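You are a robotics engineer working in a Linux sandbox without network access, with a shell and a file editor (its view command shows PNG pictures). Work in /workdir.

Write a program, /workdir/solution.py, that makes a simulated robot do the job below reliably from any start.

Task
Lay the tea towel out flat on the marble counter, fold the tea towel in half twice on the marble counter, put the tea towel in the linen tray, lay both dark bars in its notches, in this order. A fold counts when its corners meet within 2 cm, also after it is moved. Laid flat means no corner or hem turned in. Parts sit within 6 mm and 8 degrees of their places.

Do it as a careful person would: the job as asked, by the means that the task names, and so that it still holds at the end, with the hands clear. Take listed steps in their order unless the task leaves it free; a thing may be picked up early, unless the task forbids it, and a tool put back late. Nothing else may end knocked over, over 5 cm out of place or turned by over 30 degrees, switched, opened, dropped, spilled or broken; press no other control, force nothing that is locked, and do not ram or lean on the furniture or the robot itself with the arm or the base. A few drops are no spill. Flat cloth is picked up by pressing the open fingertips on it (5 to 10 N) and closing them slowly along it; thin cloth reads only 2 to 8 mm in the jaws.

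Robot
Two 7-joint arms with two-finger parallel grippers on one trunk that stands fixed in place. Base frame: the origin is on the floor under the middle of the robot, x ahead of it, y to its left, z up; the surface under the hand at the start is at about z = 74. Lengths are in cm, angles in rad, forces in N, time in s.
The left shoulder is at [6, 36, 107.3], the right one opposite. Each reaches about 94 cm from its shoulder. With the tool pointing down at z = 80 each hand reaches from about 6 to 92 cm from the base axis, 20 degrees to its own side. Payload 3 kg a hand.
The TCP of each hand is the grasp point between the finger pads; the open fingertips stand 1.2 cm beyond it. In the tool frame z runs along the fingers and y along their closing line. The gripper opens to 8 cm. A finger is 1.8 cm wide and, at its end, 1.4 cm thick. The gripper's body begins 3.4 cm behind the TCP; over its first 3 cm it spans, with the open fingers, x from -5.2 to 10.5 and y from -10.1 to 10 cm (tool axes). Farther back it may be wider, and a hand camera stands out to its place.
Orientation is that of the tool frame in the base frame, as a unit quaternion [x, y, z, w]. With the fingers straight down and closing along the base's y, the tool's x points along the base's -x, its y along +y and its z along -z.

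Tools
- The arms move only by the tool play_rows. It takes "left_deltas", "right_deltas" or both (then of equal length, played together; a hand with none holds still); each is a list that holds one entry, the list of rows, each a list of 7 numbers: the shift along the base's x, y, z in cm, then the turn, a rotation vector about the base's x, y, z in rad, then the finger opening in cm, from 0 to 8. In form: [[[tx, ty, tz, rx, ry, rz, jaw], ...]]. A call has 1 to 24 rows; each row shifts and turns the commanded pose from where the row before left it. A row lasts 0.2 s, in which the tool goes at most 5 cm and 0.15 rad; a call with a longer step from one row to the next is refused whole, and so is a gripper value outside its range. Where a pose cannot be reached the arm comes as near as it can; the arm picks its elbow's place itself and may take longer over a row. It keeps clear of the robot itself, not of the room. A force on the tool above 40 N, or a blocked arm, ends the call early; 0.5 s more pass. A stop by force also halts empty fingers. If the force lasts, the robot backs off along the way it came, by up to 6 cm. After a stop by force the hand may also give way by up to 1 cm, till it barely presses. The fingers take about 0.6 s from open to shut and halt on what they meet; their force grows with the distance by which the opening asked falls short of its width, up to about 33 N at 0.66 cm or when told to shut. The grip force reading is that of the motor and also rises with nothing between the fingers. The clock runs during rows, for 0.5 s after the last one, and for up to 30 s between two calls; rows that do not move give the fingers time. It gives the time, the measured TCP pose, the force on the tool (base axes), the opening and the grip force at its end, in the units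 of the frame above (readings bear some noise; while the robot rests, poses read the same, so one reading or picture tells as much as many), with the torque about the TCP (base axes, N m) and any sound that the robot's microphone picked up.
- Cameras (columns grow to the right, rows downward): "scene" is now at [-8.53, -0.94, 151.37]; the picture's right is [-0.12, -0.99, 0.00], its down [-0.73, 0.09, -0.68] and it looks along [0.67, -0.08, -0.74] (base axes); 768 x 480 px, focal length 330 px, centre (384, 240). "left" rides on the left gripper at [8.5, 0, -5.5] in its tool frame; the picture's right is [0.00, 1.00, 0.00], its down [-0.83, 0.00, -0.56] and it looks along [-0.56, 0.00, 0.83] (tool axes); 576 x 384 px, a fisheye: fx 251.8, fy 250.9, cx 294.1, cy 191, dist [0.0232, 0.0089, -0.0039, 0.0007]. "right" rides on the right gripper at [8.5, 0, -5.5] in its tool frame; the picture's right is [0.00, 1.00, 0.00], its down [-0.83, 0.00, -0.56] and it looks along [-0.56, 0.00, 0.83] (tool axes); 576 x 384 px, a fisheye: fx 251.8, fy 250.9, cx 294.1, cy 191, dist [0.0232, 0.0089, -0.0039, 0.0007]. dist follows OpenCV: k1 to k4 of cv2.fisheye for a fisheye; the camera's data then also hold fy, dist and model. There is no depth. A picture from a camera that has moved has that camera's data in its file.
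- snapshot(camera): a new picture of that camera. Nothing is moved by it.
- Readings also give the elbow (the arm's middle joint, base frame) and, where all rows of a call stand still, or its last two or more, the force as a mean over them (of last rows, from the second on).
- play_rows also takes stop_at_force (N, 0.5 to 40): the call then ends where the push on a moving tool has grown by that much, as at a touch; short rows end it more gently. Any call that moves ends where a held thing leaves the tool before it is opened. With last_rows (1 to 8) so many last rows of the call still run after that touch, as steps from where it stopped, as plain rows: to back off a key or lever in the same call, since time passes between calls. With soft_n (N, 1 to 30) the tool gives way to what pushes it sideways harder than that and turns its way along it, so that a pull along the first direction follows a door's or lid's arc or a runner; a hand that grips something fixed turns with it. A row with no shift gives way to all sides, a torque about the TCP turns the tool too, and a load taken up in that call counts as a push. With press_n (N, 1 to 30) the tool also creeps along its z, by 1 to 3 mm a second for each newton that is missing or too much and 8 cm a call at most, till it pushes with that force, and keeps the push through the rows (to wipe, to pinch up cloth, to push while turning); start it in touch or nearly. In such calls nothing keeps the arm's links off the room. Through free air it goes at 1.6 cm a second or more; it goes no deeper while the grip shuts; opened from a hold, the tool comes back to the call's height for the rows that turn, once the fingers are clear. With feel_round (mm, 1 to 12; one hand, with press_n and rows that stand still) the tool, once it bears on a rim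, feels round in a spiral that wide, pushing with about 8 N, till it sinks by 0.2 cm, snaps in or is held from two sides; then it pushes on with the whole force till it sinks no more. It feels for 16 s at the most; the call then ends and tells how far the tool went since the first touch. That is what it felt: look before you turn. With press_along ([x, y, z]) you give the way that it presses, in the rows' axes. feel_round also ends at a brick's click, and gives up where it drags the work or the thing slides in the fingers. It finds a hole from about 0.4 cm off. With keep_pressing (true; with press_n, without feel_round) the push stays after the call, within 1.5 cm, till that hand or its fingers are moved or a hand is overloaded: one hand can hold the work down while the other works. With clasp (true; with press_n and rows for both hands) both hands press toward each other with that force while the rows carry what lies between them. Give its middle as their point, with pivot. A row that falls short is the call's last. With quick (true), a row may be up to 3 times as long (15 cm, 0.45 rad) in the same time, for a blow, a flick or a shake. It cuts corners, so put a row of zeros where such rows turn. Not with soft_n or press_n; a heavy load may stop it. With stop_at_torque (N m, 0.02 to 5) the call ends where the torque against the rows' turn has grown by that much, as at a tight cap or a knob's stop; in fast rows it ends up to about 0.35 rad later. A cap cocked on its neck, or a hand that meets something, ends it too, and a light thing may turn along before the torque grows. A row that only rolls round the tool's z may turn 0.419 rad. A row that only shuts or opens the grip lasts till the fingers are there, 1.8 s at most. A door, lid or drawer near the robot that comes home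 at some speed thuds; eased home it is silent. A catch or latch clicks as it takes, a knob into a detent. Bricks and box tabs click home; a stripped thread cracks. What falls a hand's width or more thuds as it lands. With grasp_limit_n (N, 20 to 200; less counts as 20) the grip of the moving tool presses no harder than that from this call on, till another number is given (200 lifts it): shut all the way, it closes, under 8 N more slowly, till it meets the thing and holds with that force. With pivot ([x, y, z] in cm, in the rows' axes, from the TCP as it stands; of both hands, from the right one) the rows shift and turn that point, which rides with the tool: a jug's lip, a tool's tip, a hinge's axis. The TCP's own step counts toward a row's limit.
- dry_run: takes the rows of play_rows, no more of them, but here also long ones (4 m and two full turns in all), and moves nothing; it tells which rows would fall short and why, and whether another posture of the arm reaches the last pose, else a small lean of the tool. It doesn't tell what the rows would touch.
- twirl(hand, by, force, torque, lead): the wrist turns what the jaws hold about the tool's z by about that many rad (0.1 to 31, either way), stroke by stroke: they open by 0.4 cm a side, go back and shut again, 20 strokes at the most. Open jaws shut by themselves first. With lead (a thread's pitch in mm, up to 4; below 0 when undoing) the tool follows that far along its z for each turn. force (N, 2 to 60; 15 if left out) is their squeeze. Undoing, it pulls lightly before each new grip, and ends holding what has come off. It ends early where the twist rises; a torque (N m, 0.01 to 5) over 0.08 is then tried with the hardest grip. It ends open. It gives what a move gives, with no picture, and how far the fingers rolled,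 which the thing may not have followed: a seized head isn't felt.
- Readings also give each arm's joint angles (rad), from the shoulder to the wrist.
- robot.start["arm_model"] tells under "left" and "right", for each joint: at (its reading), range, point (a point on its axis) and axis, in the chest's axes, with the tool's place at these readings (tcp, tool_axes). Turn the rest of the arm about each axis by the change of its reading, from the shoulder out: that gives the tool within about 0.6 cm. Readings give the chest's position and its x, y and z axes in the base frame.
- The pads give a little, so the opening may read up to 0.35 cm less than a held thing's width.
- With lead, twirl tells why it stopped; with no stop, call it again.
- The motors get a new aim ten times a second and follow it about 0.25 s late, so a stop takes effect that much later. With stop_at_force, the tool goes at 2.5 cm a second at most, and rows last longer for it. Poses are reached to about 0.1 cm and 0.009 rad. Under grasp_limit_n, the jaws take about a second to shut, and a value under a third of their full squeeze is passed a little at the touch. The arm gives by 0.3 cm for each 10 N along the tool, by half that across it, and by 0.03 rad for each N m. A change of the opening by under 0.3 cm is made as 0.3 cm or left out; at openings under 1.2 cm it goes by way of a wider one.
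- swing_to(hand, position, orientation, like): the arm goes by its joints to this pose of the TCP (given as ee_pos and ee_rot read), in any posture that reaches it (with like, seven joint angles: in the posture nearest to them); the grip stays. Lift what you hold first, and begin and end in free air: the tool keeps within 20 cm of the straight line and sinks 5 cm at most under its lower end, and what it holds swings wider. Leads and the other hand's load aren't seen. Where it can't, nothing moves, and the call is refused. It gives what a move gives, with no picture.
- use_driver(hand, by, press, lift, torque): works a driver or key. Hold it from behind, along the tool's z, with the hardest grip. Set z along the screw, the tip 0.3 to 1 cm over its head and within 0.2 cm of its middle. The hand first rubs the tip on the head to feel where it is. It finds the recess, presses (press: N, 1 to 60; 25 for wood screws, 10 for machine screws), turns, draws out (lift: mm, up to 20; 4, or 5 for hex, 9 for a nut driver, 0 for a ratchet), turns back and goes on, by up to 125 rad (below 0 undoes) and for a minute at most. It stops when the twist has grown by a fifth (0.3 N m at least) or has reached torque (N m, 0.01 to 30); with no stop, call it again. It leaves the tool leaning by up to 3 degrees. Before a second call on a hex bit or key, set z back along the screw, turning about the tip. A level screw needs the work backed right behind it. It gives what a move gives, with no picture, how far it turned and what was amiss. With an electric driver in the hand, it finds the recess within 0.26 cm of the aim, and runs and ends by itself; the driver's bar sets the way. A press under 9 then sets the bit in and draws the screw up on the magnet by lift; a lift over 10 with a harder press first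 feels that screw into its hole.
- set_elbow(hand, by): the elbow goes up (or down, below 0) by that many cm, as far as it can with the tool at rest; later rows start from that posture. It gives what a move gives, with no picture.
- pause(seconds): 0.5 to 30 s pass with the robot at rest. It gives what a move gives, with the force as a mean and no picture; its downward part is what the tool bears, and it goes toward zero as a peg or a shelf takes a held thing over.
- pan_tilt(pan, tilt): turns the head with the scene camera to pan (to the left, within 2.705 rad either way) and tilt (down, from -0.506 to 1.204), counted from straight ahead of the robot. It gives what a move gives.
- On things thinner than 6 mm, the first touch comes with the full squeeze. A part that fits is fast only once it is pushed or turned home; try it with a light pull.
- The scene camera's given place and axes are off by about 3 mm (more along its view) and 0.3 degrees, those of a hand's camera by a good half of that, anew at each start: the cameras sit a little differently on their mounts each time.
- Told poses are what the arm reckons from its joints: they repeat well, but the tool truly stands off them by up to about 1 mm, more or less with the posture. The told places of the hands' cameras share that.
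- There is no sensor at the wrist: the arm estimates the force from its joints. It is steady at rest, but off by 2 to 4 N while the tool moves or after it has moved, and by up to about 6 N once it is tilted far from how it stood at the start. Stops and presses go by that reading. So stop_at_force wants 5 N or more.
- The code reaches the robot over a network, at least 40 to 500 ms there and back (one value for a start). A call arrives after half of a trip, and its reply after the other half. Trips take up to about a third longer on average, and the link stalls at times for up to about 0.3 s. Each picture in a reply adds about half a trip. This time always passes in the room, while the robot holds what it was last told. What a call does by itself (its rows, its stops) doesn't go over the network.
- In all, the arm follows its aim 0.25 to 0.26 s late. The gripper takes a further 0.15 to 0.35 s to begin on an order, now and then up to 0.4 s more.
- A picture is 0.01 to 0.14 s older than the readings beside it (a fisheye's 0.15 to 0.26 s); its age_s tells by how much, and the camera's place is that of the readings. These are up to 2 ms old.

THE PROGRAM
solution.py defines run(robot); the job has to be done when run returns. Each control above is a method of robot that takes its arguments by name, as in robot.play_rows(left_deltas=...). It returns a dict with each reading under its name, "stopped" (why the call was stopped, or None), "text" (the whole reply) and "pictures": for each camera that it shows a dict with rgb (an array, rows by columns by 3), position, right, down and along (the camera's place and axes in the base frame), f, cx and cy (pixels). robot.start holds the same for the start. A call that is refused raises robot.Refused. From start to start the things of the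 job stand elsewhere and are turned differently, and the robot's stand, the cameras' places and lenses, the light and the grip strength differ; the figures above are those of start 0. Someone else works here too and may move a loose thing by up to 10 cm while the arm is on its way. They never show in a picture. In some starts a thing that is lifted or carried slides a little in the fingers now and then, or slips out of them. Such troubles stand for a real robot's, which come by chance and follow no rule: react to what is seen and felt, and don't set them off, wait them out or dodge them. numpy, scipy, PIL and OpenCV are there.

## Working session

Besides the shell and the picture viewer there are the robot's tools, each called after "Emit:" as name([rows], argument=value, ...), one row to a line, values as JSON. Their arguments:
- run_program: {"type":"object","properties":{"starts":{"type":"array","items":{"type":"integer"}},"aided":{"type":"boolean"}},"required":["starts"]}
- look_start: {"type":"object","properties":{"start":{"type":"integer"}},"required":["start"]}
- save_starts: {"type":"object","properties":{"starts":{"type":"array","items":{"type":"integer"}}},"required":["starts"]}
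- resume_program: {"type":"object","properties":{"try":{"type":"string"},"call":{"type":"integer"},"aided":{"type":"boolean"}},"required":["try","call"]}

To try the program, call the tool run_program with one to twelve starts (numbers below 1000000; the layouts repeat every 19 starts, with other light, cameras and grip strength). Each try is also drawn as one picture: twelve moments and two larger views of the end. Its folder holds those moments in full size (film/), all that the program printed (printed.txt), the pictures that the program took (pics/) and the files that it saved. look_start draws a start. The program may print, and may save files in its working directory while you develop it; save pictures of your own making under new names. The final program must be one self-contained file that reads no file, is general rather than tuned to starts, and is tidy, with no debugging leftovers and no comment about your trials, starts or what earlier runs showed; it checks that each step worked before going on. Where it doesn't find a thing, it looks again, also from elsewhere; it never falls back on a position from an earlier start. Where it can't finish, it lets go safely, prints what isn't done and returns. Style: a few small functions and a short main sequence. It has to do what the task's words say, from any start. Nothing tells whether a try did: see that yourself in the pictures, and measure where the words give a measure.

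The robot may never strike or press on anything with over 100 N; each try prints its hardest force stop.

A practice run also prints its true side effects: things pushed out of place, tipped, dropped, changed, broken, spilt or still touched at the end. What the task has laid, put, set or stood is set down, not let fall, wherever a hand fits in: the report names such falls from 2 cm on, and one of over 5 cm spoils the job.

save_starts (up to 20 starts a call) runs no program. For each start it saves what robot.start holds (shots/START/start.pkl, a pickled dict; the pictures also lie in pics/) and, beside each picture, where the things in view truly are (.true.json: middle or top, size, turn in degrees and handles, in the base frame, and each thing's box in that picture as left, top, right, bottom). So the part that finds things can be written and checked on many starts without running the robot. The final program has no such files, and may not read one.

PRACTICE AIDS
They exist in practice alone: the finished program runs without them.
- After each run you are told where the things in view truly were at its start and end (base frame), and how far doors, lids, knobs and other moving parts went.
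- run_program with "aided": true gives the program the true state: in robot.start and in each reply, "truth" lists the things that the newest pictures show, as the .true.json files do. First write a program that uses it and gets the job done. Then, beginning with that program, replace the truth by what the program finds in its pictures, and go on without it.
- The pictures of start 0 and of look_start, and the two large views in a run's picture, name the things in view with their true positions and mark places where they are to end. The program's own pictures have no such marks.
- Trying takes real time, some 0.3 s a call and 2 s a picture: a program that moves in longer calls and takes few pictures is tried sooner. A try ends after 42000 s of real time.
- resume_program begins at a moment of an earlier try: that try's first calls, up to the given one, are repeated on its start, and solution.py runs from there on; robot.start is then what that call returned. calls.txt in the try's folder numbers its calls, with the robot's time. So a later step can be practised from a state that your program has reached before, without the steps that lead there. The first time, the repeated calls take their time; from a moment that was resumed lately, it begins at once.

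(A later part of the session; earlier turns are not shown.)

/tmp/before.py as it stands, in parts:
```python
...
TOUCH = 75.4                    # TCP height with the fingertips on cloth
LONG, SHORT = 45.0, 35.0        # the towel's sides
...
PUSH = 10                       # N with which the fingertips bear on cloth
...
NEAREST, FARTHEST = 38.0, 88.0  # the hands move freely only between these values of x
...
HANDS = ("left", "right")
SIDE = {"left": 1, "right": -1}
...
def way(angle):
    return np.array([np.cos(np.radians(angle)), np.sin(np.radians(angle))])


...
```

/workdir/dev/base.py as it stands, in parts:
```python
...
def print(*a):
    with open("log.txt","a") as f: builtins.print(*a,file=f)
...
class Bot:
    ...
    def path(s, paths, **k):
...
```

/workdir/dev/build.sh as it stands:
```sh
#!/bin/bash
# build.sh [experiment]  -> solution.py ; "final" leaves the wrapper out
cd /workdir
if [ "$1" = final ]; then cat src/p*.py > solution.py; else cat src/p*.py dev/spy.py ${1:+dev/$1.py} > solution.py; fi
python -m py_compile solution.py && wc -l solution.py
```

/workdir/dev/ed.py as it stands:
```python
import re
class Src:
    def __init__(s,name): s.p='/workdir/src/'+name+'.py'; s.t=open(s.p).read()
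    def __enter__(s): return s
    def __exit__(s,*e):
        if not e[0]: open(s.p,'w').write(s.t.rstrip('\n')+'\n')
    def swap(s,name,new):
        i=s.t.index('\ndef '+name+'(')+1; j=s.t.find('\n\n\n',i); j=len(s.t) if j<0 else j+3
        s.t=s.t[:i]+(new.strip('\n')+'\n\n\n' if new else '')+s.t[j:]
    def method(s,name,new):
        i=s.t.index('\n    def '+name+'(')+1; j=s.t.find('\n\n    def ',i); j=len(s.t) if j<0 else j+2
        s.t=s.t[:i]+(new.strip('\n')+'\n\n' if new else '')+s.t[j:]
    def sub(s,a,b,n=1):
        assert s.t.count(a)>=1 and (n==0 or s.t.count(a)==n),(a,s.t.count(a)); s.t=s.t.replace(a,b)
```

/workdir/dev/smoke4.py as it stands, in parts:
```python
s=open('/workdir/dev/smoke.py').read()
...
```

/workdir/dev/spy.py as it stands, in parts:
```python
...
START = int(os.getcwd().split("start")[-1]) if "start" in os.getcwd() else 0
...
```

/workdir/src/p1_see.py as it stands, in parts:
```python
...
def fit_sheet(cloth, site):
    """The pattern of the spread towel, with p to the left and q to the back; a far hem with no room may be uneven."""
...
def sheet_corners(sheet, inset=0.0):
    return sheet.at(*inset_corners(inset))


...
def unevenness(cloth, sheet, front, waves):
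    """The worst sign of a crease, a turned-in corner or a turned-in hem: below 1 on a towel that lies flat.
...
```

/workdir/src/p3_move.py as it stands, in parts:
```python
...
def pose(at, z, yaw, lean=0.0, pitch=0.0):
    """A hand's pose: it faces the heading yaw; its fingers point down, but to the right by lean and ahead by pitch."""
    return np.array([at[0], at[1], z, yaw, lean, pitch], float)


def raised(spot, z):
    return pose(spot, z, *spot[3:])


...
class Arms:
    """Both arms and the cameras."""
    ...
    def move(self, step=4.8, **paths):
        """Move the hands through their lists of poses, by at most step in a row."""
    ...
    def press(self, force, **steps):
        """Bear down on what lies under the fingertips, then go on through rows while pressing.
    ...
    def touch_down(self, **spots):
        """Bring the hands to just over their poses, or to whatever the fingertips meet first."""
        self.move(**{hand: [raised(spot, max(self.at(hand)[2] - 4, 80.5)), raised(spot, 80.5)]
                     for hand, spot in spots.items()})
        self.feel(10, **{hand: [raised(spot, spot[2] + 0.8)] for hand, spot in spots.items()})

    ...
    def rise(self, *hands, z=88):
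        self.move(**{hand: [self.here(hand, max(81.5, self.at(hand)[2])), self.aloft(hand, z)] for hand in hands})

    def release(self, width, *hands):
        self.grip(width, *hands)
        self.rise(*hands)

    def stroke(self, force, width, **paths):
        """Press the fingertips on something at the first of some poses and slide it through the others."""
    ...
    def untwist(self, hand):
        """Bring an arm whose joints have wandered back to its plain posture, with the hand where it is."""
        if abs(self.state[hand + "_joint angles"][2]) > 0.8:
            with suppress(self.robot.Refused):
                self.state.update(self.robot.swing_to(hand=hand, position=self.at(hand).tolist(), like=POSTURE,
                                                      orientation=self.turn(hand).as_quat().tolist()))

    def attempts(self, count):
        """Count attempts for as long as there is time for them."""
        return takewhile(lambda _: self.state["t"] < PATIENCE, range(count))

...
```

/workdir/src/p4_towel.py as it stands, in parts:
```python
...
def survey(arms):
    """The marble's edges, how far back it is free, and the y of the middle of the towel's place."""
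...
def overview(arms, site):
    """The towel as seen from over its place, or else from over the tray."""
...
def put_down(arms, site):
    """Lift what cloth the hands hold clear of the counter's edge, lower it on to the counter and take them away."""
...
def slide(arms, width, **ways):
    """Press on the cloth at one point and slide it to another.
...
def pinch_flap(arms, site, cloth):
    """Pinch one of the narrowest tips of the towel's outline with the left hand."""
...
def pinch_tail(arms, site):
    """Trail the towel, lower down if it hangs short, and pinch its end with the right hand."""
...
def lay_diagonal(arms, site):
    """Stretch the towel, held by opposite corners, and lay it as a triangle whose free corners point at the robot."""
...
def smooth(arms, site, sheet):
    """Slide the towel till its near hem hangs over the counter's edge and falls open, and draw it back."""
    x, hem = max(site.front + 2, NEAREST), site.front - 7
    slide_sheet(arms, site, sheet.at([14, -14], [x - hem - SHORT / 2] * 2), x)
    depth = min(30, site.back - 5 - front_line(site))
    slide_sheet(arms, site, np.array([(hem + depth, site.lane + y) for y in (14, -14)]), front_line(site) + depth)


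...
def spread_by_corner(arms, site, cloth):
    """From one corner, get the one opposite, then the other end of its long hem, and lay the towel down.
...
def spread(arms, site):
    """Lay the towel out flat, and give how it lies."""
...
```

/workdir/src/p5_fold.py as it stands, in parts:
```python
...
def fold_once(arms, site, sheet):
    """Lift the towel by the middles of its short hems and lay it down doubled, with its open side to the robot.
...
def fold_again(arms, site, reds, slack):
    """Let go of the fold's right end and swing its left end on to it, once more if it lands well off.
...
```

```bash
cd /workdir; cat > /tmp/e.py <<'E'
import sys; sys.path.insert(0,'dev')
from ed import Src
with Src('p4_towel') as s:
    s.sub('def slide(arms, width, **ways):','def slide(arms, force, width, **ways):')
    s.sub('''    arms.stroke(PUSH, width, **{hand: [pose(at, TOUCH, 0, 0, pitch[hand]) for at in points]
                                for hand, points in ways.items()})''','''    arms.stroke(force, width, **{hand: [pose(at, TOUCH, 0, 0, pitch[hand]) for at in points]
                                 for hand, points in ways.items()})''')
    s.sub('slide(arms, 0, **{hand: (at, at + shift)})','slide(arms, PUSH, 0, **{hand: (at, at + shift)})')
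    s.sub('slide(arms, 8, **dict(','slide(arms, PUSH, 8, **dict(')
    s.sub('slide(arms, 0, left=','slide(arms, PUSH, 0, left=')
    s.sub('''def square_up(arms, site, sheet):''','''def stroke_hem(arms, sheet, end, shift):
    """Stroke out both corners of the near (-1) or the far (1) hem, each while the other hand holds the hem down."""
    at = lambda p, inset: sheet.at(p, end * (SHORT / 2 - inset)) + shift
    for (hand, side), other in zip(SIDE.items(), reversed(HANDS)):
        hold = pose(at(-12 * side, 3), TOUCH, 0)
        arms.move(**{hand: [pose(at(16 * side, 3), 88, 0)], other: [raised(hold, 88)]})
        arms.touch_down(**{other: hold})
        arms.press(1.5 * PUSH, **{other: []})
        for inset in (3.5, 1):
            slide(arms, LIGHT, 0, **{hand: (at(16 * side, inset), at(23 * side, inset))})
        arms.rise(other)


def iron(arms, site, sheet):
    """Stroke the kinks out of the corners; for the far ones the towel is slid toward the robot and back."""
    shift = way(0) * (site.front - 7 - sheet_corners(sheet)[:2, 0].mean())
    near, far = (sheet.at([14, -14], [q, q]) for q in (max(NEAREST - site.front, 2) + 7 - SHORT / 2, 9))
    stroke_hem(arms, sheet, -1, 0)
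    slide(arms, PUSH, 8, **dict(zip(HANDS, zip(near, near + shift))))
    stroke_hem(arms, sheet, 1, shift)
    slide(arms, PUSH, 8, **dict(zip(HANDS, zip(far + shift, far))))


def square_up(arms, site, sheet):''')
with Src('p0_head') as s:
    s.sub('PUSH = 10                       # N with which the fingertips bear on cloth','PUSH, LIGHT = 10, 4             # N with which the fingertips bear on cloth to move it, and to stroke it')
E
python3 /tmp/e.py; cat > dev/g5.py <<'E'
LIGHT = (3, 5)[START % 2]
PATIENCE = 330
def trial(robot):
    global PATIENCE
    arms = Arms(robot)
    site = survey(arms)
    for _ in range(2):
        try:
            pinch_flap(arms, site, overview(arms, site)); pinch_tail(arms, site); lay_diagonal(arms, site); arms.release(4, "left")
        except Trouble as t:
            print("prep", t); put_down(arms, site)
    for done in arms.attempts(9):
        cloth, sheet = overview(arms, site), None
        for hand in HANDS: arms.untwist(hand)
        with suppress(Trouble): sheet = fit_sheet(cloth, site)
        try:
            if not sheet or sheet.misfit > 0.14:
                PATIENCE = 420 if arms.state["t"] < 300 else 0
                spread_by_corner(arms, site, cloth)
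            elif unevenness(cloth, sheet, site.front + .5, 0) > 2.3 and PATIENCE < 450:
                PATIENCE = 450; smooth(arms, site, sheet)
            else:
                iron(arms, site, sheet)
                PATIENCE = arms.state["t"] + 50
                sheet = spread(arms, site)
                if arms.state["t"] < 520:
                    fold_once(arms, site, sheet)
                    fold_again(arms, site, sheet.reds, 9)
                return
        except Trouble as t:
            print("Not done:", t); put_down(arms, site)
E
dev/build.sh g5; cat dev/smoke4.py | head -60
```

```text
1604 solution.py
s=open('/workdir/dev/smoke.py').read()
exec(s[:s.index("for h in HANDS: arms.white")]); exec(s[s.index("def attempt"):s.index("a='016_start10")])
site=Site(40.3,47,79,13)
for h in HANDS: arms.white[h]=marble_white(survey_white('81.306.62',h))
P=lambda *c:[picpath('81.306.%d'%k) for k in c]
arms.robot.truth=[{'name':'tea towel','own_corners':true_corners('81.306.62')}]
f.pics=P(62); sh=fit_sheet(Cloth(arms.look('left'),site),site)
f.pics=P(64,65); attempt(fold_once,arms,site,sh)
f.pics=P(76,81,87,93); attempt(fold_again,arms,site,sh.reds,1.6)
f.pics=P(64,65); attempt(fold_once,arms,site,sh)
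f.pics=P(76,81,87,93); attempt(fold_again,arms,site,sh.reds,0.6)
f.pics=P(107); attempt(unfold,arms,site,sh.reds)
def box(c,a): return np.array([c+u*11.25*way(a)+v*8.75*way(a+90) for u,v in ((-1,1),(-1,-1),(1,-1),(1,1))])
n=[0]
def see_pack(arms,site,hand,at,inward,z=74.5):
    return view(arms,site,hand,at,100,z), box(np.array([at[0]+.3,site.lane-11]),heading(inward))
see_tray=lambda *a:(Pose(np.array([73.,-37]),0),None)
attempt(put_in_tray,arms,site); f.hold=.3; attempt(put_in_tray,arms,site)
```

```bash
cd /workdir; head -7 dev/smoke4.py > dev/smoke5.py; echo "attempt(iron,arms,site,sh)" >> dev/smoke5.py; mkdir -p /tmp/sm && cd /tmp/sm && rm -f log.txt && python3 /workdir/dev/smoke5.py 2>&1 | tail -5; grep -c . log.txt; grep "press" log.txt | sed 's/ J[lr]\[[^]]*\]//g' | cut -c1-150
```

```text
iron ok Nonegrep: log.txt: No such file or directory
grep: log.txt: No such file or directory
```

```bash
cd /workdir; cat dev/smoke.py | head -40; ls log.txt 2>/dev/null; grep -h "press" /tmp/log.txt log.txt 2>/dev/null | tail -14 | sed 's/ J[lr]\[[^]]*\]//g' | cut -c1-150
```

```text
import sys;sys.path.insert(0,'/workdir/dev')
from tools import *
os.chdir('/tmp'); 
if os.path.exists('log.txt'): os.remove('log.txt')
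exec(open('/workdir/solution.py').read())
class Fake:
    class Refused(Exception): pass
    def __init__(s):
        s.start=pickle.load(open('/workdir/shots/10/start.pkl','rb')); s.st={k:v for k,v in s.start.items() if k!='pictures'}; s.pics=[]; s.hold=0.5; s.t=0
    def play_rows(s,**k):
        n=set()
        for h in HANDS:
            if h+'_deltas' in k:
                rows=np.array(k[h+'_deltas'][0]); n.add(len(rows)); assert 1<=len(rows)<=24 and rows.shape[1]==7
                assert np.linalg.norm(rows[:,:3],axis=1).max()<=5 and np.linalg.norm(rows[:,3:6],axis=1).max()<=.15 and 0<=rows[:,6].min()<=rows[:,6].max()<=8
                s.st[h+'_ee_pos']=(np.array(s.st[h+'_ee_pos'])+rows[:,:3].sum(0)).tolist(); r=Rotation.from_quat(s.st[h+'_ee_rot'])
                for x in rows: r=Rotation.from_rotvec(x[3:6])*r
                s.st[h+'_ee_rot']=r.as_quat().tolist(); s.st[h+'_opening']=max(rows[-1,6],s.hold)
        assert len(n)==1; s.t+=.2*n.pop()+.5
        return {**s.st,'stopped':None,'t':s.t}
    def pause(s,seconds): return {**s.st,'stopped':None}
    def snapshot(s,camera):
        p=s.pics.pop(0) if len(s.pics)>1 else s.pics[0]
        return {'pictures':{camera:load(p)}}
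f=Fake(); arms=Arms(Spy(f)); site=Site(45.2,51.2,84.5,14.2)
for h in HANDS: arms.white[h]=marble_white(load(glob.glob(f'/workdir/runs/016_start10/pics/00[45]_{h}.png')[0])['rgb'])
def attempt(fn,*a,pics=None):
    if pics: f.pics=['/workdir/runs/'+p for p in pics]
    try:
        r=fn(*a); builtins.print(fn.__name__,'ok',str(r)[:100].replace('\n',' ')); return r
    except Trouble as e: builtins.print(fn.__name__,'Trouble',e)
a='016_start10/pics/'
attempt(survey,arms,pics=[a+'001_scene',a+'004_left',a+'005_right'])
cl=attempt(overview,arms,site,pics=[a+'009_left'])
attempt(spread_by_corner,arms,site,cl,pics=[a+'011_left',a+'035_right'])
attempt(shake_out,arms,site,pics=[a+'009_left'])
attempt(draw_in,arms,site,'left',Corner(np.array([45.,30]),way(-90),way(0),0))
attempt(lay_diagonal,arms,site); attempt(pinch_mate,arms,site,pics=[a+'035_right'])
for k in range(4): attempt(lay_flat,arms,site)
for p in ('099_left',):
5 [6] attempt>iron>stroke_hem>press R[45.9,-0.8,76.2] F[0,0,0] o7.99
10 [15] attempt>iron>stroke_hem>slide>stroke>press L[47.4,34.2,76.2] F[0,0,0] o0.5
16 [25] attempt>iron>stroke_hem>slide>stroke>press L[45.1,34.2,76.2] F[0,0,0] o0.5
22 [33] attempt>iron>stroke_hem>press L[47.0,23.4,76.2] F[0,0,0] o0.5
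27 [42] attempt>iron>stroke_hem>slide>stroke>press R[45.7,-11.9,76.2] F[0,0,0] o0.5
33 [52] attempt>iron>stroke_hem>slide>stroke>press R[43.4,-12.1,76.2] F[0,0,0] o0.5
40 [64] attempt>iron>slide>stroke>press L[43.0,25.4,76.2] F[0,0,0] o8.0 R[41.4,-2.7,76.2] F[0,0,0] o8.0
45 [71] attempt>iron>stroke_hem>press R[64.2,-0.8,76.2] F[0,0,0] o8.0
50 [80] attempt>iron>stroke_hem>slide>stroke>press L[65.5,34.5,76.2] F[0,0,0] o0.5
56 [90] attempt>iron>stroke_hem>slide>stroke>press L[68.1,34.0,76.2] F[0,0,0] o0.5
62 [98] attempt>iron>stroke_hem>press L[65.4,23.5,76.2] F[0,0,0] o0.5
67 [106] attempt>iron>stroke_hem>slide>stroke>press R[63.9,-12.2,76.2] F[0,0,0] o0.5
73 [116] attempt>iron>stroke_hem>slide>stroke>press R[66.3,-12.5,76.2] F[0,0,0] o0.5
80 [129] attempt>iron>slide>stroke>press L[70.4,25.5,76.2] F[0,0,0] o8.0 R[68.7,-2.7,76.2] F[0,0,0] o8.0
```

```bash
cd /workdir; cat > /tmp/e.py <<'E'
import sys; sys.path.insert(0,'dev')
from ed import Src
with Src('p4_towel') as s:
    s.sub('def stroke_hem(arms, sheet, end, shift):','def stroke_hem(arms, site, sheet, end, shift):')
    s.sub('at = lambda p, inset: sheet.at(p, end * (SHORT / 2 - inset)) + shift','at = lambda p, inset: np.maximum(sheet.at(p, end * (SHORT / 2 - inset)) + shift, (site.front + 0.5, -np.inf))')
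    s.sub('stroke_hem(arms, sheet, -1, 0)','stroke_hem(arms, site, sheet, -1, 0)')
    s.sub('stroke_hem(arms, sheet, 1, shift)','stroke_hem(arms, site, sheet, 1, shift)')
E
python3 /tmp/e.py; dev/build.sh g5; cd /tmp; python3 /workdir/dev/smoke5.py
```

```text
1604 solution.py
iron ok None
```

Emit:
run_program(starts=[1007,1008,1009,1013,1014,1016,1017,1019,1020,1021,1022,1024], aided=true)

```text
start 1007: the program ran to its end; ended at 570 s after 234 calls; force stops 0; side effects: none; picture: runs/096_start1007/film.png
truly, at the start (base frame, cm): tea towel middle [66.6, 24.0, 76.1], its own corners [[51.0, 19.4, 74.1], [65.8, 16.9, 74.1], [74.7, 32.6, 74.1], [68.4, 25.5, 81.4]], 22% lying open; marble counter top [75.0, -9.0, 74.0], turned 90.0 degrees; linen tray top [73.5, -47.0, 74.8], turned -90.0 degrees; dark bar middle [51.5, -42.7, 74.8], turned -93.0 degrees; dark bar middle [56.5, -46.5, 74.8], turned -92.0 degrees; linen tray middle [73.5, -47.0, 76.3], turned -90.0 degrees
truly, at the end (base frame, cm): tea towel middle [65.6, 7.6, 74.1], its own corners [[83.3, 30.4, 74.4], [83.4, -14.7, 74.1], [48.1, -15.1, 74.1], [47.8, 29.8, 74.1]], 98% lying open; marble counter top [75.0, -9.0, 74.0], turned 90.0 degrees; linen tray top [73.5, -47.0, 74.8], turned -90.0 degrees; dark bar middle [51.5, -42.7, 74.8], turned -93.0 degrees; dark bar middle [56.5, -46.5, 74.8], turned -92.0 degrees; linen tray middle [73.5, -47.0, 76.3], turned -90.0 degrees
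truly, parts that move: blue mailer left inner wall turns from 90 (shut) to 0 (open) degrees: -0 at the start, -0 to -0 on the way, -0 at the end; blue mailer left front ear turns from 90 (shut) to 0 (open) degrees: -0 at the start, -0 to -0 on the way, -0 at the end; blue mailer front wall turns from 90 (shut) to 0 (open) degrees: 0 at the start, 0 to 0 on the way, 0 at the end

start 1008: the program ran to its end; ended at 509 s after 231 calls; force stops 0; side effects: none; picture: runs/096_start1008/film.png
truly, at the start (base frame, cm): tea towel middle [62.6, 39.8, 76.1], its own corners [[47.0, 38.2, 74.1], [60.8, 33.1, 74.1], [70.7, 47.9, 74.1], [62.8, 39.2, 79.0]], 21% lying open; marble counter top [64.9, 1.0, 74.0], turned 90.0 degrees; linen tray top [63.5, -37.0, 74.8], turned -90.0 degrees; dark bar middle [41.1, -30.4, 74.8], turned -88.0 degrees; dark bar middle [45.8, -35.5, 74.8], turned -91.0 degrees; linen tray middle [63.5, -37.0, 76.3], turned -90.0 degrees; mailer leaflet middle [78.6, 12.8, 88.7], turned -93.0 degrees
truly, at the end (base frame, cm): tea towel middle [60.7, 20.7, 74.7], its own corners [[45.3, 10.3, 74.6], [67.2, 48.6, 75.3], [42.9, 25.9, 74.1], [62.5, -4.6, 74.1]], 52% lying open; marble counter top [64.9, 1.0, 74.0], turned 90.0 degrees; linen tray top [63.5, -37.0, 74.8], turned -90.0 degrees; dark bar middle [41.1, -30.4, 74.8], turned -88.0 degrees; dark bar middle [45.8, -35.5, 74.8], turned -91.0 degrees; wing nut middle [45.0, 57.5, 75.2], turned -120.0 degrees; thick washer middle [56.5, 58.5, 74.4], turned -90.0 degrees; linen tray middle [63.5, -37.0, 76.3], turned -90.0 degrees; wing nut middle [49.5, 64.5, 75.2], turned -70.0 degrees; pusher block middle [64.0, 57.5, 75.8], turned -90.0 degrees; thick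 washer middle [57.5, 65.0, 74.4], turned -90.0 degrees; follower disc middle [68.0, 65.0, 75.8], turned -90.0 degrees
truly, parts that move: blue mailer left inner wall turns from 90 (shut) to 0 (open) degrees: -0 at the start, -0 to -0 on the way, -0 at the end; blue mailer left outer wall turns from 90 (shut) to 0 (open) degrees: -0 at the start, -0 to -0 on the way, -0 at the end; blue mailer left front ear turns from 90 (shut) to 0 (open) degrees: -0 at the start, -0 to -0 on the way, -0 at the end; blue mailer front wall turns from 90 (shut) to 0 (open) degrees: 0 at the start, 0 to 0 on the way, 0 at the end

start 1009: the program ran to its end; ended at 488 s after 216 calls; force stops 0; side effects: none; picture: runs/096_start1009/film.png
truly, at the start (base frame, cm): tea towel middle [63.0, 27.7, 75.9], its own corners [[47.1, 24.6, 74.1], [60.1, 20.2, 74.1], [71.7, 35.6, 74.1], [67.3, 35.7, 74.7]], 21% lying open; marble counter top [70.0, -4.0, 74.0], turned 90.0 degrees; linen tray top [68.5, -42.0, 74.8], turned -90.0 degrees; dark bar middle [45.6, -32.1, 74.8], turned -95.0 degrees; dark bar middle [50.4, -37.3, 74.8], turned -91.0 degrees; linen tray middle [68.5, -42.0, 76.3], turned -90.0 degrees; mailer leaflet middle [86.4, -1.4, 88.7], turned -93.0 degrees
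truly, at the end (base frame, cm): tea towel middle [53.0, 1.2, 74.4], its own corners [[44.8, -9.2, 74.3], [44.8, -10.0, 75.2], [44.0, -9.7, 75.2], [44.7, -9.3, 74.1]], 26% lying open; marble counter top [70.0, -4.0, 74.0], turned 90.0 degrees; linen tray top [68.5, -42.0, 74.8], turned -90.0 degrees; dark bar middle [45.6, -32.1, 74.8], turned -95.0 degrees; dark bar middle [50.4, -37.3, 74.8], turned -91.0 degrees; mailer leaflet middle [86.4, -1.4, 88.7], turned -93.0 degrees; linen tray middle [68.5, -42.0, 76.3], turned -90.0 degrees
truly, parts that move: blue mailer left front ear turns from 90 (shut) to 0 (open) degrees: -0 at the start, -0 to -0 on the way, -0 at the end; blue mailer front wall turns from 90 (shut) to 0 (open) degrees: 0 at the start, 0 to 0 on the way, 0 at the end; blue mailer right front ear turns from 90 (shut) to 0 (open) degrees: -0 at the start, -0 to -0 on the way, -0 at the end; blue mailer right outer wall turns from 90 (shut) to 0 (open) degrees: -0 at the start, -0 to -0 on the way, -0 at the end; blue mailer right inner wall turns from 90 (shut) to 0 (open) degrees: -0 at the start, -0 to -0 on the way, -0 at the end

start 1013: the program ran to its end; ended at 564 s after 255 calls; force stops 0; side effects: none; picture: runs/096_start1013/film.png
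truly, at the start (base frame, cm): tea towel middle [59.9, 17.5, 75.9], its own corners [[44.7, 15.0, 74.1], [59.5, 10.9, 74.2], [68.0, 27.4, 74.1], [58.7, 15.3, 80.3]], 20% lying open; marble counter top [70.0, -14.0, 74.0], turned 90.0 degrees; linen tray top [68.5, -52.0, 74.8], turned -90.0 degrees; dark bar middle [44.4, -49.2, 74.8], turned -87.0 degrees; dark bar middle [49.7, -51.8, 74.8], turned -95.0 degrees; linen tray middle [68.5, -52.0, 76.3], turned -90.0 degrees; grounds drawer middle [51.4, -77.8, 76.3], turned -90.0 degrees; copper hopper middle [65.5, -77.8, 76.3], turned -90.0 degrees; mailer leaflet middle [86.4, -7.9, 88.7], turned -98.0 degrees
truly, at the end (base frame, cm): tea towel middle [59.6, 8.3, 74.2], its own corners [[76.6, -13.9, 74.4], [77.4, 30.8, 74.9], [42.4, 30.4, 74.1], [41.8, -13.7, 75.4]], 97% lying open; marble counter top [70.0, -14.0, 74.0], turned 90.0 degrees; linen tray top [68.5, -52.0, 74.8], turned -90.0 degrees; dark bar middle [44.4, -49.2, 74.8], turned -87.0 degrees; dark bar middle [49.7, -51.8, 74.8], turned -95.0 degrees; wing nut middle [50.0, 42.5, 75.2], turned -120.0 degrees; thick washer middle [61.5, 43.5, 74.4], turned -90.0 degrees; wing nut middle [54.5, 49.5, 75.2], turned -70.0 degrees; pusher block middle [69.0, 42.5, 75.8], turned -90.0 degrees; thick washer middle [62.5, 50.0, 74.4], turned -90.0 degrees; linen tray middle [68.5, -52.0, 76.3], turned -90.0 degrees; follower disc middle [73.0, 50.0, 75.8], turned -90.0 degrees; press bar middle [48.5, 65.0, 74.9], turned -88.0 degrees

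start 1014: the program ran to its end; ended at 629 s after 288 calls; force stops 1, the hardest at 40 N; side effects: none; picture: runs/096_start1014/film.png
truly, at the start (base frame, cm): tea towel middle [57.1, 19.9, 76.0], its own corners [[41.4, 24.2, 74.1], [53.5, 14.0, 74.1], [69.8, 21.6, 74.1], [62.9, 31.0, 74.1]], 24% lying open; marble counter top [60.0, -14.0, 74.0], turned 90.0 degrees; linen tray top [58.5, -52.0, 74.8], turned -90.0 degrees; dark bar middle [34.4, -50.7, 74.8], turned -100.0 degrees; dark bar middle [40.2, -51.5, 74.8], turned -90.0 degrees; mailer leaflet middle [78.5, -10.1, 88.7], turned -98.0 degrees; linen tray middle [58.5, -52.0, 76.3], turned -90.0 degrees; copper hopper middle [55.5, -77.8, 76.3], turned -90.0 degrees; hopper lid middle [65.5, -73.3, 74.7], turned -90.0 degrees; grounds drawer middle [41.4, -77.8, 76.3], turned -90.0 degrees
truly, at the end (base frame, cm): tea towel middle [57.0, 7.9, 74.7], its own corners [[61.9, 36.3, 75.1], [41.8, 0.0, 74.1], [60.9, -19.8, 74.1], [39.3, 13.8, 74.6]], 48% lying open; marble counter top [60.0, -14.0, 74.0], turned 90.0 degrees; linen tray top [58.5, -52.0, 74.8], turned -90.0 degrees; dark bar middle [34.4, -50.7, 74.8], turned -100.0 degrees; dark bar middle [40.2, -51.5, 74.8], turned -90.0 degrees; wing nut middle [40.0, 42.5, 75.2], turned -120.0 degrees; thick washer middle [51.5, 43.5, 74.4], turned -90.0 degrees; wing nut middle [44.5, 49.5, 75.2], turned -70.0 degrees; pusher block middle [59.0, 42.5, 75.8], turned -90.0 degrees; thick washer middle [52.5, 50.0, 74.4], turned -90.0 degrees; linen tray middle [58.5, -52.0, 76.3], turned -90.0 degrees; follower disc middle [63.0, 50.0, 75.8], turned -90.0 degrees; press bar middle [38.5, 65.0, 74.9], turned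 -88.0 degrees
truly, parts that move: blue mailer left front ear turns from 90 (shut) to 0 (open) degrees: -0 at the start, -0 to -0 on the way, -0 at the end; blue mailer front wall turns from 90 (shut) to 0 (open) degrees: 0 at the start, 0 to 0 on the way, 0 at the end

start 1016: the program ran to its end; ended at 641 s after 284 calls; force stops 2, the hardest at 55 N; side effects: none; picture: runs/096_start1016/film.png
truly, at the start (base frame, cm): tea towel middle [51.8, 35.2, 76.2], its own corners [[35.4, 32.4, 74.1], [49.0, 28.6, 74.1], [62.5, 42.7, 74.1], [57.3, 38.6, 77.5]], 21% lying open; marble counter top [64.9, 1.0, 74.0], turned 90.0 degrees; linen tray top [63.5, -37.0, 74.8], turned -90.0 degrees; dark bar middle [39.1, -29.6, 74.8], turned -92.0 degrees; dark bar middle [45.3, -44.2, 74.8], turned -96.0 degrees; linen tray middle [63.5, -37.0, 76.3], turned -90.0 degrees; mailer leaflet middle [77.1, 3.1, 88.7], turned -77.0 degrees; copper hopper middle [60.5, -62.8, 76.3], turned -90.0 degrees; hopper lid middle [70.5, -58.3, 74.7], turned -90.0 degrees; grounds drawer middle [46.4, -62.8, 76.3], turned -90.0 degrees; pusher block middle [64.0, 57.5, 75.8], turned -90.0 degrees; wing nut middle [45.0, 57.5, 75.2], turned -120.0 degrees; thick washer middle [56.5, 58.5, 74.4], turned -90.0 degrees
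truly, at the end (base frame, cm): tea towel middle [39.9, 42.1, 69.2], its own corners [[34.0, 36.5, 52.1], [49.6, 49.4, 74.1], [46.9, 46.1, 74.1], [33.5, 39.4, 50.5]], 18% lying open; marble counter top [64.9, 1.0, 74.0], turned 90.0 degrees; linen tray top [63.5, -37.0, 74.8], turned -90.0 degrees; dark bar middle [39.1, -29.6, 74.8], turned -92.0 degrees; dark bar middle [45.3, -44.2, 74.8], turned -96.0 degrees; wing nut middle [45.0, 57.5, 75.2], turned -120.0 degrees; thick washer middle [56.5, 58.5, 74.4], turned -90.0 degrees; wing nut middle [49.5, 64.5, 75.2], turned -70.0 degrees; linen tray middle [63.5, -37.0, 76.3], turned -90.0 degrees; pusher block middle [64.0, 57.5, 75.8], turned -90.0 degrees; thick washer middle [57.5, 65.0, 74.4], turned -90.0 degrees; follower disc middle [68.0, 65.0, 75.8], turned -90.0 degrees
truly, parts that move: blue mailer front wall turns from 90 (shut) to 0 (open) degrees: 0 at the start, 0 to 0 on the way, 0 at the end; blue mailer right front ear turns from 90 (shut) to 0 (open) degrees: -0 at the start, -0 to -0 on the way, -0 at the end; blue mailer right outer wall turns from 90 (shut) to 0 (open) degrees: -0 at the start, -0 to -0 on the way, -0 at the end; blue mailer right inner wall turns from 90 (shut) to 0 (open) degrees: -0 at the start, -0 to -0 on the way, -0 at the end

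start 1017: the program ran to its end; ended at 533 s after 239 calls; force stops 0; side effects: none; picture: runs/096_start1017/film.png
truly, at the start (base frame, cm): tea towel middle [63.5, 40.9, 75.9], its own corners [[47.8, 39.8, 74.1], [59.5, 34.5, 74.1], [73.6, 47.8, 74.1], [64.0, 48.0, 74.3]], 23% lying open; marble counter top [74.9, 1.0, 74.0], turned 90.0 degrees; linen tray top [73.5, -37.0, 74.8], turned -90.0 degrees; dark bar middle [47.9, -31.1, 74.8], turned -93.0 degrees; dark bar middle [55.3, -25.4, 74.8], turned 82.0 degrees; linen tray middle [73.5, -37.0, 76.3], turned -90.0 degrees; mailer leaflet middle [92.6, 14.0, 88.7], turned -85.0 degrees; wing nut middle [55.0, 57.5, 75.2], turned -120.0 degrees; thick washer middle [66.5, 58.5, 74.4], turned -90.0 degrees; pusher block middle [74.0, 57.5, 75.8], turned -90.0 degrees
truly, at the end (base frame, cm): tea towel middle [65.7, 18.5, 74.1], its own corners [[47.5, -3.8, 74.4], [48.5, 41.0, 74.1], [83.9, 40.8, 74.1], [83.2, -4.7, 74.1]], 98% lying open; marble counter top [74.9, 1.0, 74.0], turned 90.0 degrees; linen tray top [73.5, -37.0, 74.8], turned -90.0 degrees; dark bar middle [47.9, -31.1, 74.8], turned -93.0 degrees; dark bar middle [55.3, -25.4, 74.8], turned 82.0 degrees; linen tray middle [73.5, -37.0, 76.3], turned -90.0 degrees; mailer leaflet middle [92.6, 14.0, 88.7], turned -85.0 degrees
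truly, parts that move: blue mailer front wall turns from 90 (shut) to 0 (open) degrees: 0 at the start, 0 to 0 on the way, 0 at the end; blue mailer right front ear turns from 90 (shut) to 0 (open) degrees: -0 at the start, -0 to -0 on the way, -0 at the end; blue mailer right outer wall turns from 90 (shut) to 0 (open) degrees: -0 at the start, -0 to -0 on the way, -0 at the end; blue mailer right inner wall turns from 90 (shut) to 0 (open) degrees: -0 at the start, -0 to -0 on the way, -0 at the end

start 1019: the program ran to its end; ended at 627 s after 261 calls; force stops 0; side effects: none; picture: runs/096_start1019/film.png
truly, at the start (base frame, cm): tea towel middle [59.9, 36.0, 76.1], its own corners [[44.1, 34.7, 74.1], [58.9, 29.5, 74.1], [69.5, 43.6, 74.1], [64.8, 41.6, 75.9]], 23% lying open; marble counter top [69.9, 1.0, 74.0], turned 90.0 degrees; linen tray top [68.5, -37.0, 74.8], turned -90.0 degrees; dark bar middle [44.8, -37.4, 74.8], turned -93.0 degrees; dark bar middle [51.1, -37.2, 74.8], turned -95.0 degrees; linen tray middle [68.5, -37.0, 76.3], turned -90.0 degrees; mailer leaflet middle [89.1, 0.5, 88.7], turned -80.0 degrees
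truly, at the end (base frame, cm): tea towel middle [61.1, 18.1, 74.2], its own corners [[44.0, 40.7, 74.1], [43.9, -4.5, 74.1], [70.6, -3.6, 74.3], [74.1, 40.7, 74.5]], 88% lying open; marble counter top [69.9, 1.0, 74.0], turned 90.0 degrees; linen tray top [68.5, -37.0, 74.8], turned -90.0 degrees; dark bar middle [44.8, -37.4, 74.8], turned -93.0 degrees; dark bar middle [51.1, -37.2, 74.8], turned -95.0 degrees; wing nut middle [50.0, 57.5, 75.2], turned -120.0 degrees; thick washer middle [61.5, 58.5, 74.4], turned -90.0 degrees; linen tray middle [68.5, -37.0, 76.3], turned -90.0 degrees; wing nut middle [54.5, 64.5, 75.2], turned -70.0 degrees; pusher block middle [69.0, 57.5, 75.8], turned -90.0 degrees; thick washer middle [62.5, 65.0, 74.4], turned -90.0 degrees; follower disc middle [73.0, 65.0, 75.8], turned -90.0 degrees
truly, parts that move: blue mailer front wall turns from 90 (shut) to 0 (open) degrees: 0 at the start, 0 to 0 on the way, 0 at the end; blue mailer right front ear turns from 90 (shut) to 0 (open) degrees: -0 at the start, -0 to -0 on the way, -0 at the end

start 1020: the program ran to its end; ended at 542 s after 252 calls; force stops 0; side effects: none; picture: runs/096_start1020/film.png
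truly, at the start (base frame, cm): tea towel middle [67.9, 36.0, 76.0], its own corners [[52.7, 33.6, 74.1], [67.1, 29.3, 74.1], [78.0, 43.3, 74.1], [72.1, 41.9, 76.0]], 21% lying open; marble counter top [79.9, 1.0, 74.0], turned 90.0 degrees; linen tray top [78.5, -37.0, 74.8], turned -90.0 degrees; dark bar middle [55.4, -30.2, 74.8], turned -90.0 degrees; dark bar middle [60.0, -37.9, 74.8], turned -91.0 degrees; linen tray middle [78.5, -37.0, 76.3], turned -90.0 degrees
truly, at the end (base frame, cm): tea towel middle [63.0, 6.5, 74.4], its own corners [[54.9, -3.7, 74.1], [54.9, -4.4, 76.0], [54.7, -4.9, 74.1], [54.9, -4.1, 74.1]], 26% lying open; marble counter top [79.9, 1.0, 74.0], turned 90.0 degrees; linen tray top [78.5, -37.0, 74.8], turned -90.0 degrees; dark bar middle [55.4, -30.2, 74.8], turned -90.0 degrees; dark bar middle [60.0, -37.9, 74.8], turned -91.0 degrees; mailer leaflet middle [98.8, 4.7, 88.7], turned -95.0 degrees; linen tray middle [78.5, -37.0, 76.3], turned -90.0 degrees
truly, parts that move: blue mailer left front ear turns from 90 (shut) to 0 (open) degrees: -0 at the start, -0 to -0 on the way, -0 at the end; blue mailer front wall turns from 90 (shut) to 0 (open) degrees: 0 at the start, 0 to 0 on the way, 0 at the end

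start 1021: the program ran to its end; ended at 401 s after 174 calls; force stops 0; side effects: none; picture: runs/096_start1021/film.png
truly, at the start (base frame, cm): tea towel middle [61.7, 40.0, 75.9], its own corners [[45.5, 37.3, 74.1], [60.0, 33.6, 74.1], [71.1, 49.2, 74.1], [65.2, 47.1, 75.0]], 23% lying open; marble counter top [74.9, 6.0, 74.0], turned 90.0 degrees; linen tray top [73.5, -32.0, 74.8], turned -90.0 degrees; dark bar middle [50.5, -26.4, 74.8], turned -93.0 degrees; dark bar middle [54.5, -30.7, 74.8], turned -90.0 degrees; linen tray middle [73.5, -32.0, 76.3], turned -90.0 degrees; mailer leaflet middle [89.5, 16.8, 88.7], turned -84.0 degrees
truly, at the end (base frame, cm): tea towel middle [70.2, 24.8, 74.5], its own corners [[72.7, 53.4, 74.1], [57.1, 16.5, 76.7], [78.2, -3.5, 74.1], [51.7, 32.3, 74.1]], 54% lying open; marble counter top [74.9, 6.0, 74.0], turned 90.0 degrees; linen tray top [73.5, -32.0, 74.8], turned -90.0 degrees; dark bar middle [50.5, -26.4, 74.8], turned -93.0 degrees; dark bar middle [54.5, -30.7, 74.8], turned -90.0 degrees; pusher block middle [74.0, 62.5, 75.8], turned -90.0 degrees; thick washer middle [66.5, 63.5, 74.4], turned -90.0 degrees; follower disc middle [78.0, 70.0, 75.8], turned -90.0 degrees; thick washer middle [67.5, 70.0, 74.4], turned -90.0 degrees; wing nut middle [55.0, 62.5, 75.2], turned -120.0 degrees; wing nut middle [59.5, 69.5, 75.2], turned -70.0 degrees; mailer leaflet middle [89.5, 16.8, 88.7], turned -84.0 degrees; press base middle [70.0, 86.0, 81.6], turned -90.0 degrees; press bar middle [53.5, 85.0, 74.9], turned -88.0 degrees; cheese press leaflet middle [94.6, 88.0, 87.3], turned -90.0 degrees
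truly, parts that move: blue mailer left inner wall turns from 90 (shut) to 0 (open) degrees: -0 at the start, -0 to -0 on the way, -0 at the end; blue mailer left outer wall turns from 90 (shut) to 0 (open) degrees: -0 at the start, -0 to -0 on the way, -0 at the end; blue mailer left front ear turns from 90 (shut) to 0 (open) degrees: -0 at the start, -0 to -0 on the way, -0 at the end; blue mailer front wall turns from 90 (shut) to 0 (open) degrees: 0 at the start, 0 to 0 on the way, 0 at the end

start 1022: the program ran to its end; ended at 387 s after 153 calls; force stops 0; side effects: none; picture: runs/096_start1022/film.png
truly, at the start (base frame, cm): tea towel middle [73.4, 42.6, 76.2], its own corners [[57.6, 40.1, 74.1], [70.2, 36.0, 74.1], [83.6, 50.1, 74.1], [77.6, 47.2, 78.1]], 21% lying open; marble counter top [79.9, 6.0, 74.0], turned 90.0 degrees; linen tray top [78.5, -32.0, 74.8], turned -90.0 degrees; dark bar middle [55.4, -19.7, 74.8], turned -96.0 degrees; dark bar middle [61.2, -32.0, 74.8], turned -91.0 degrees; linen tray middle [78.5, -32.0, 76.3], turned -90.0 degrees
truly, at the end (base frame, cm): tea towel middle [79.7, 24.5, 74.4], its own corners [[84.5, -3.2, 74.1], [61.4, 30.6, 74.1], [82.2, 53.5, 74.3], [70.0, 12.3, 75.6]], 54% lying open; marble counter top [79.9, 6.0, 74.0], turned 90.0 degrees; linen tray top [78.5, -32.0, 74.8], turned -90.0 degrees; dark bar middle [55.4, -19.7, 74.8], turned -96.0 degrees; dark bar middle [61.2, -32.0, 74.8], turned -91.0 degrees; pusher block middle [79.0, 62.5, 75.8], turned -90.0 degrees; thick washer middle [71.5, 63.5, 74.4], turned -90.0 degrees; follower disc middle [83.0, 70.0, 75.8], turned -90.0 degrees; thick washer middle [72.5, 70.0, 74.4], turned -90.0 degrees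; wing nut middle [60.0, 62.5, 75.2], turned -120.0 degrees; wing nut middle [64.5, 69.5, 75.2], turned -70.0 degrees; press base middle [75.0, 86.0, 81.6], turned -90.0 degrees; mailer leaflet middle [96.9, 2.9, 88.7], turned -102.0 degrees; cheese press leaflet middle [99.6, 88.0, 87.3], turned -90.0 degrees; press bar middle [58.5, 85.0, 74.9], turned -88.0 degrees
truly, parts that move: blue mailer left inner wall turns from 90 (shut) to 0 (open) degrees: -0 at the start, -0 to -0 on the way, -0 at the end; blue mailer left wall top turns from 90 (shut) to 0 (open) degrees: -0 at the start, -0 to -0 on the way, -0 at the end; blue mailer left outer wall turns from 90 (shut) to 0 (open) degrees: -0 at the start, -0 to -0 on the way, -0 at the end; blue mailer left front ear turns from 90 (shut) to 0 (open) degrees: -0 at the start, -0 to -0 on the way, -0 at the end; blue mailer front wall turns from 90 (shut) to 0 (open) degrees: 0 at the start, 0 to 0 on the way, 0 at the end; blue mailer right front ear turns from 90 (shut) to 0 (open) degrees: -0 at the start, -0 to -0 on the way, -0 at the end; blue mailer right outer wall turns from 90 (shut) to 0 (open) degrees: -0 at the start, -0 to -0 on the way, -0 at the end

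start 1024: the program ran to its end; ended at 562 s after 257 calls; force stops 0; side effects: none; picture: runs/096_start1024/film.png
truly, at the start (base frame, cm): tea towel middle [60.0, 28.2, 76.1], its own corners [[44.4, 31.5, 74.1], [56.0, 22.7, 74.1], [70.5, 32.5, 74.1], [65.5, 33.4, 78.6]], 22% lying open; marble counter top [70.0, -4.0, 74.0], turned 90.0 degrees; linen tray top [68.5, -42.0, 74.8], turned -90.0 degrees; dark bar middle [45.0, -40.8, 74.8], turned -95.0 degrees; dark bar middle [50.9, -41.0, 74.8], turned 92.0 degrees; mailer leaflet middle [86.6, 6.6, 88.7], turned -77.0 degrees; linen tray middle [68.5, -42.0, 76.3], turned -90.0 degrees; wing nut middle [50.0, 52.5, 75.2], turned -120.0 degrees; pusher block middle [69.0, 52.5, 75.8], turned -90.0 degrees; thick washer middle [61.5, 53.5, 74.4], turned -90.0 degrees
truly, at the end (base frame, cm): tea towel middle [57.5, 14.3, 74.1], its own corners [[74.7, -7.8, 74.1], [75.0, 37.0, 75.3], [40.1, 36.1, 74.1], [39.5, -8.1, 74.1]], 96% lying open; marble counter top [70.0, -4.0, 74.0], turned 90.0 degrees; linen tray top [68.5, -42.0, 74.8], turned -90.0 degrees; dark bar middle [45.0, -40.8, 74.8], turned -95.0 degrees; dark bar middle [50.9, -41.0, 74.8], turned 92.0 degrees; linen tray middle [68.5, -42.0, 76.3], turned -90.0 degrees; mailer leaflet middle [86.6, 6.6, 88.7], turned -77.0 degrees
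truly, parts that move: blue mailer left inner wall turns from 90 (shut) to 0 (open) degrees: -0 at the start, -0 to -0 on the way, -0 at the end; blue mailer left outer wall turns from 90 (shut) to 0 (open) degrees: -0 at the start, -0 to -0 on the way, -0 at the end; blue mailer left front ear turns from 90 (shut) to 0 (open) degrees: -0 at the start, -0 to -0 on the way, -0 at the end; blue mailer front wall turns from 90 (shut) to 0 (open) degrees: 0 at the start, 0 to 0 on the way, 0 at the end
```

```bash
cd /workdir; for d in runs/096_*; do mkdir -p keep/$(basename $d); cp -r $d/pics keep/$(basename $d)/; done; cat > dev/irq.py <<'E'
import sys,glob,re
for d in sorted(glob.glob(f'runs/{int(sys.argv[1]):03d}_start*')):
    print(d[5:]); acts=[]; t=''; call=0
    for l in open(d+'/log.txt'):
        w=l.split()
        if l[0].isdigit():
            call=w[0]
            if w[1]!='[0]': t=w[1]
            for k in ('pinch_flap','pinch_tail','lay_flat','smooth','iron','unskew','square_up','fold_once','put_down'):
                if k in l and (not acts or acts[-1]!=k): acts.append(k)
            if 'STOP' in l and 'as much' not in l and 'as muc' not in l: acts.append('STOP@'+call)
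        if l.startswith('**'): acts.append(l.strip()[:60])
        if l.startswith('   fit_sheet') and float(w[6])<.14:
            print('  ',call,t,' '.join(acts).replace('pinch_',''),'| U',w[2],'sk',w[4],'f',w[8],w[10],w[12]); acts=[]
    print('  ',' '.join(acts).replace('pinch_',''))
E
python3 dev/irq.py 96
```

```text
096_start1007
   142 [372] flap tail flap tail STOP@58 tail lay_flat | U 2.16 sk 0.83 f 0.24 [0.7,0.2,0.5,-0.3] [45.3,32.8,45.4,35.2]
   225 [549] iron | U 0.92 sk 0.66 f 0.24 [0.1,-0.2,0.2,-0.4] [45.2,35.2,45.0,35.8]
   234 [569] unskew | U 0.70 sk 0.03 f 0.18 [0.1,-0.1,-0.0,-0.5] [45.4,35.4,45.6,35.9]
   
096_start1008
   117 [272] flap tail STOP@30 flap tail lay_flat | U 0.62 sk -0.68 f 0.16 [-0.1,-0.4,-0.1,-0.2] [46.2,35.6,45.7,35.1]
   iron tail ** Not done: the towel is not laid flat put_down
096_start1009
   111 [277] flap tail flap tail lay_flat | U 1.43 sk 0.25 f 0.37 [0.3,-0.2,-0.3,-0.3] [44.6,35.7,45.6,34.2]
   194 [436] iron | U 0.67 sk 0.14 f 0.17 [0.0,-0.1,0.0,-0.1] [45.4,35.2,44.9,35.4]
   fold_once
096_start1013
   148 [352] flap tail flap tail STOP@58 tail STOP@62 flap tail lay_flat | U 1.52 sk -1.91 f 0.40 [-0.2,0.3,-0.6,-0.1] [44.7,35.7,45.6,34.9]
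   231 [511] iron | U 1.02 sk 0.17 f 0.27 [-0.1,-0.9,-0.2,-0.5] [46.6,36.5,45.1,35.7]
   246 [546] smooth | U 0.96 sk 0.11 f 0.25 [-0.2,-0.8,-0.2,-0.6] [46.5,36.4,44.8,35.9]
   unskew ** Not done: the towel is not laid flat put_down
096_start1014
   172 [402] flap tail STOP@26 tail STOP@30 flap tail STOP@57 tail STOP@85 tail STOP@119 tail lay_flat | U 1.00 sk -0.40 f 0.26 [-0.2,0.0,-0.9,-0.5] [45.4,35.9,44.9,36.0]
   iron STOP@252 iron tail ** Not done: the towel is not laid flat put_down
096_start1016
   149 [360] flap tail flap STOP@42 flap tail STOP@61 tail lay_flat | U 0.86 sk -0.42 f 0.14 [-1.1,-0.7,0.0,-0.4] [45.3,36.9,44.1,36.7]
   iron STOP@238 flap tail STOP@276 ** Not done: the towel is not laid flat put_down
096_start1017
   147 [359] flap tail STOP@35 flap tail STOP@63 tail lay_flat | U 0.85 sk -0.07 f 0.22 [0.3,0.1,0.4,0.1] [45.2,34.8,45.2,34.3]
   230 [518] iron | U 0.62 sk 0.54 f 0.16 [0.0,-0.4,0.4,-0.0] [45.1,35.0,45.0,35.1]
   239 [533] unskew | U 0.57 sk 0.28 f 0.15 [0.1,-0.4,0.3,-0.1] [45.4,35.2,45.2,35.1]
   
096_start1019
   131 [343] flap tail STOP@30 flap tail ** prep the towel does not show put_down flap tail STOP@87 tail | U 6.31 sk 1.27 f 0.49 [1.8,2.2,0.2,-2.2] [45.2,28.7,46.6,33.3]
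   146 [377] smooth | U 6.79 sk 1.35 f 0.46 [0.8,1.4,0.2,0.0] [45.6,28.2,45.2,33.1]
   231 [555] iron | U 3.88 sk 0.50 f 0.46 [0.6,1.1,0.9,0.4] [45.0,31.1,45.2,32.9]
   246 [590] smooth | U 3.79 sk 0.91 f 0.46 [0.7,0.9,1.1,0.1] [45.3,31.2,45.3,33.2]
   smooth ** Not done: the towel is not laid flat put_down
096_start1020
   138 [327] flap tail flap tail lay_flat | U 2.21 sk -1.42 f 0.24 [0.1,0.2,-0.4,-0.0] [42.8,35.0,45.3,35.5]
   221 [479] iron | U 0.63 sk 0.08 f 0.17 [-0.2,-0.3,0.0,-0.7] [45.7,35.3,45.1,36.0]
   230 [497] unskew | U 0.64 sk 1.89 f 0.17 [-0.0,-0.3,0.1,-0.5] [44.7,34.7,44.7,35.7]
   fold_once
096_start1021
   132 [295] flap tail flap tail | U 6.87 sk 0.84 f 0.49 [0.2,1.8,0.6,-1.6] [44.3,28.1,47.0,36.0]
   smooth tail
096_start1022
   flap tail STOP@31 flap tail
096_start1024
   149 [358] flap tail STOP@31 tail flap tail STOP@66 flap tail lay_flat | U 2.44 sk -1.43 f 0.26 [0.3,1.2,-0.2,-0.6] [42.6,34.6,45.3,35.1]
   164 [389] smooth | U 0.82 sk -0.67 f 0.15 [0.0,0.3,-0.2,-0.7] [44.2,34.8,45.2,35.6]
   248 [544] iron | U 0.63 sk -0.30 f 0.16 [-0.2,-0.4,-0.2,-0.5] [45.5,35.4,45.6,35.6]
   257 [562] unskew | U 0.67 sk 1.74 f 0.17 [-0.1,-0.2,-0.2,-0.6] [44.8,34.9,45.2,35.6]
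   
```

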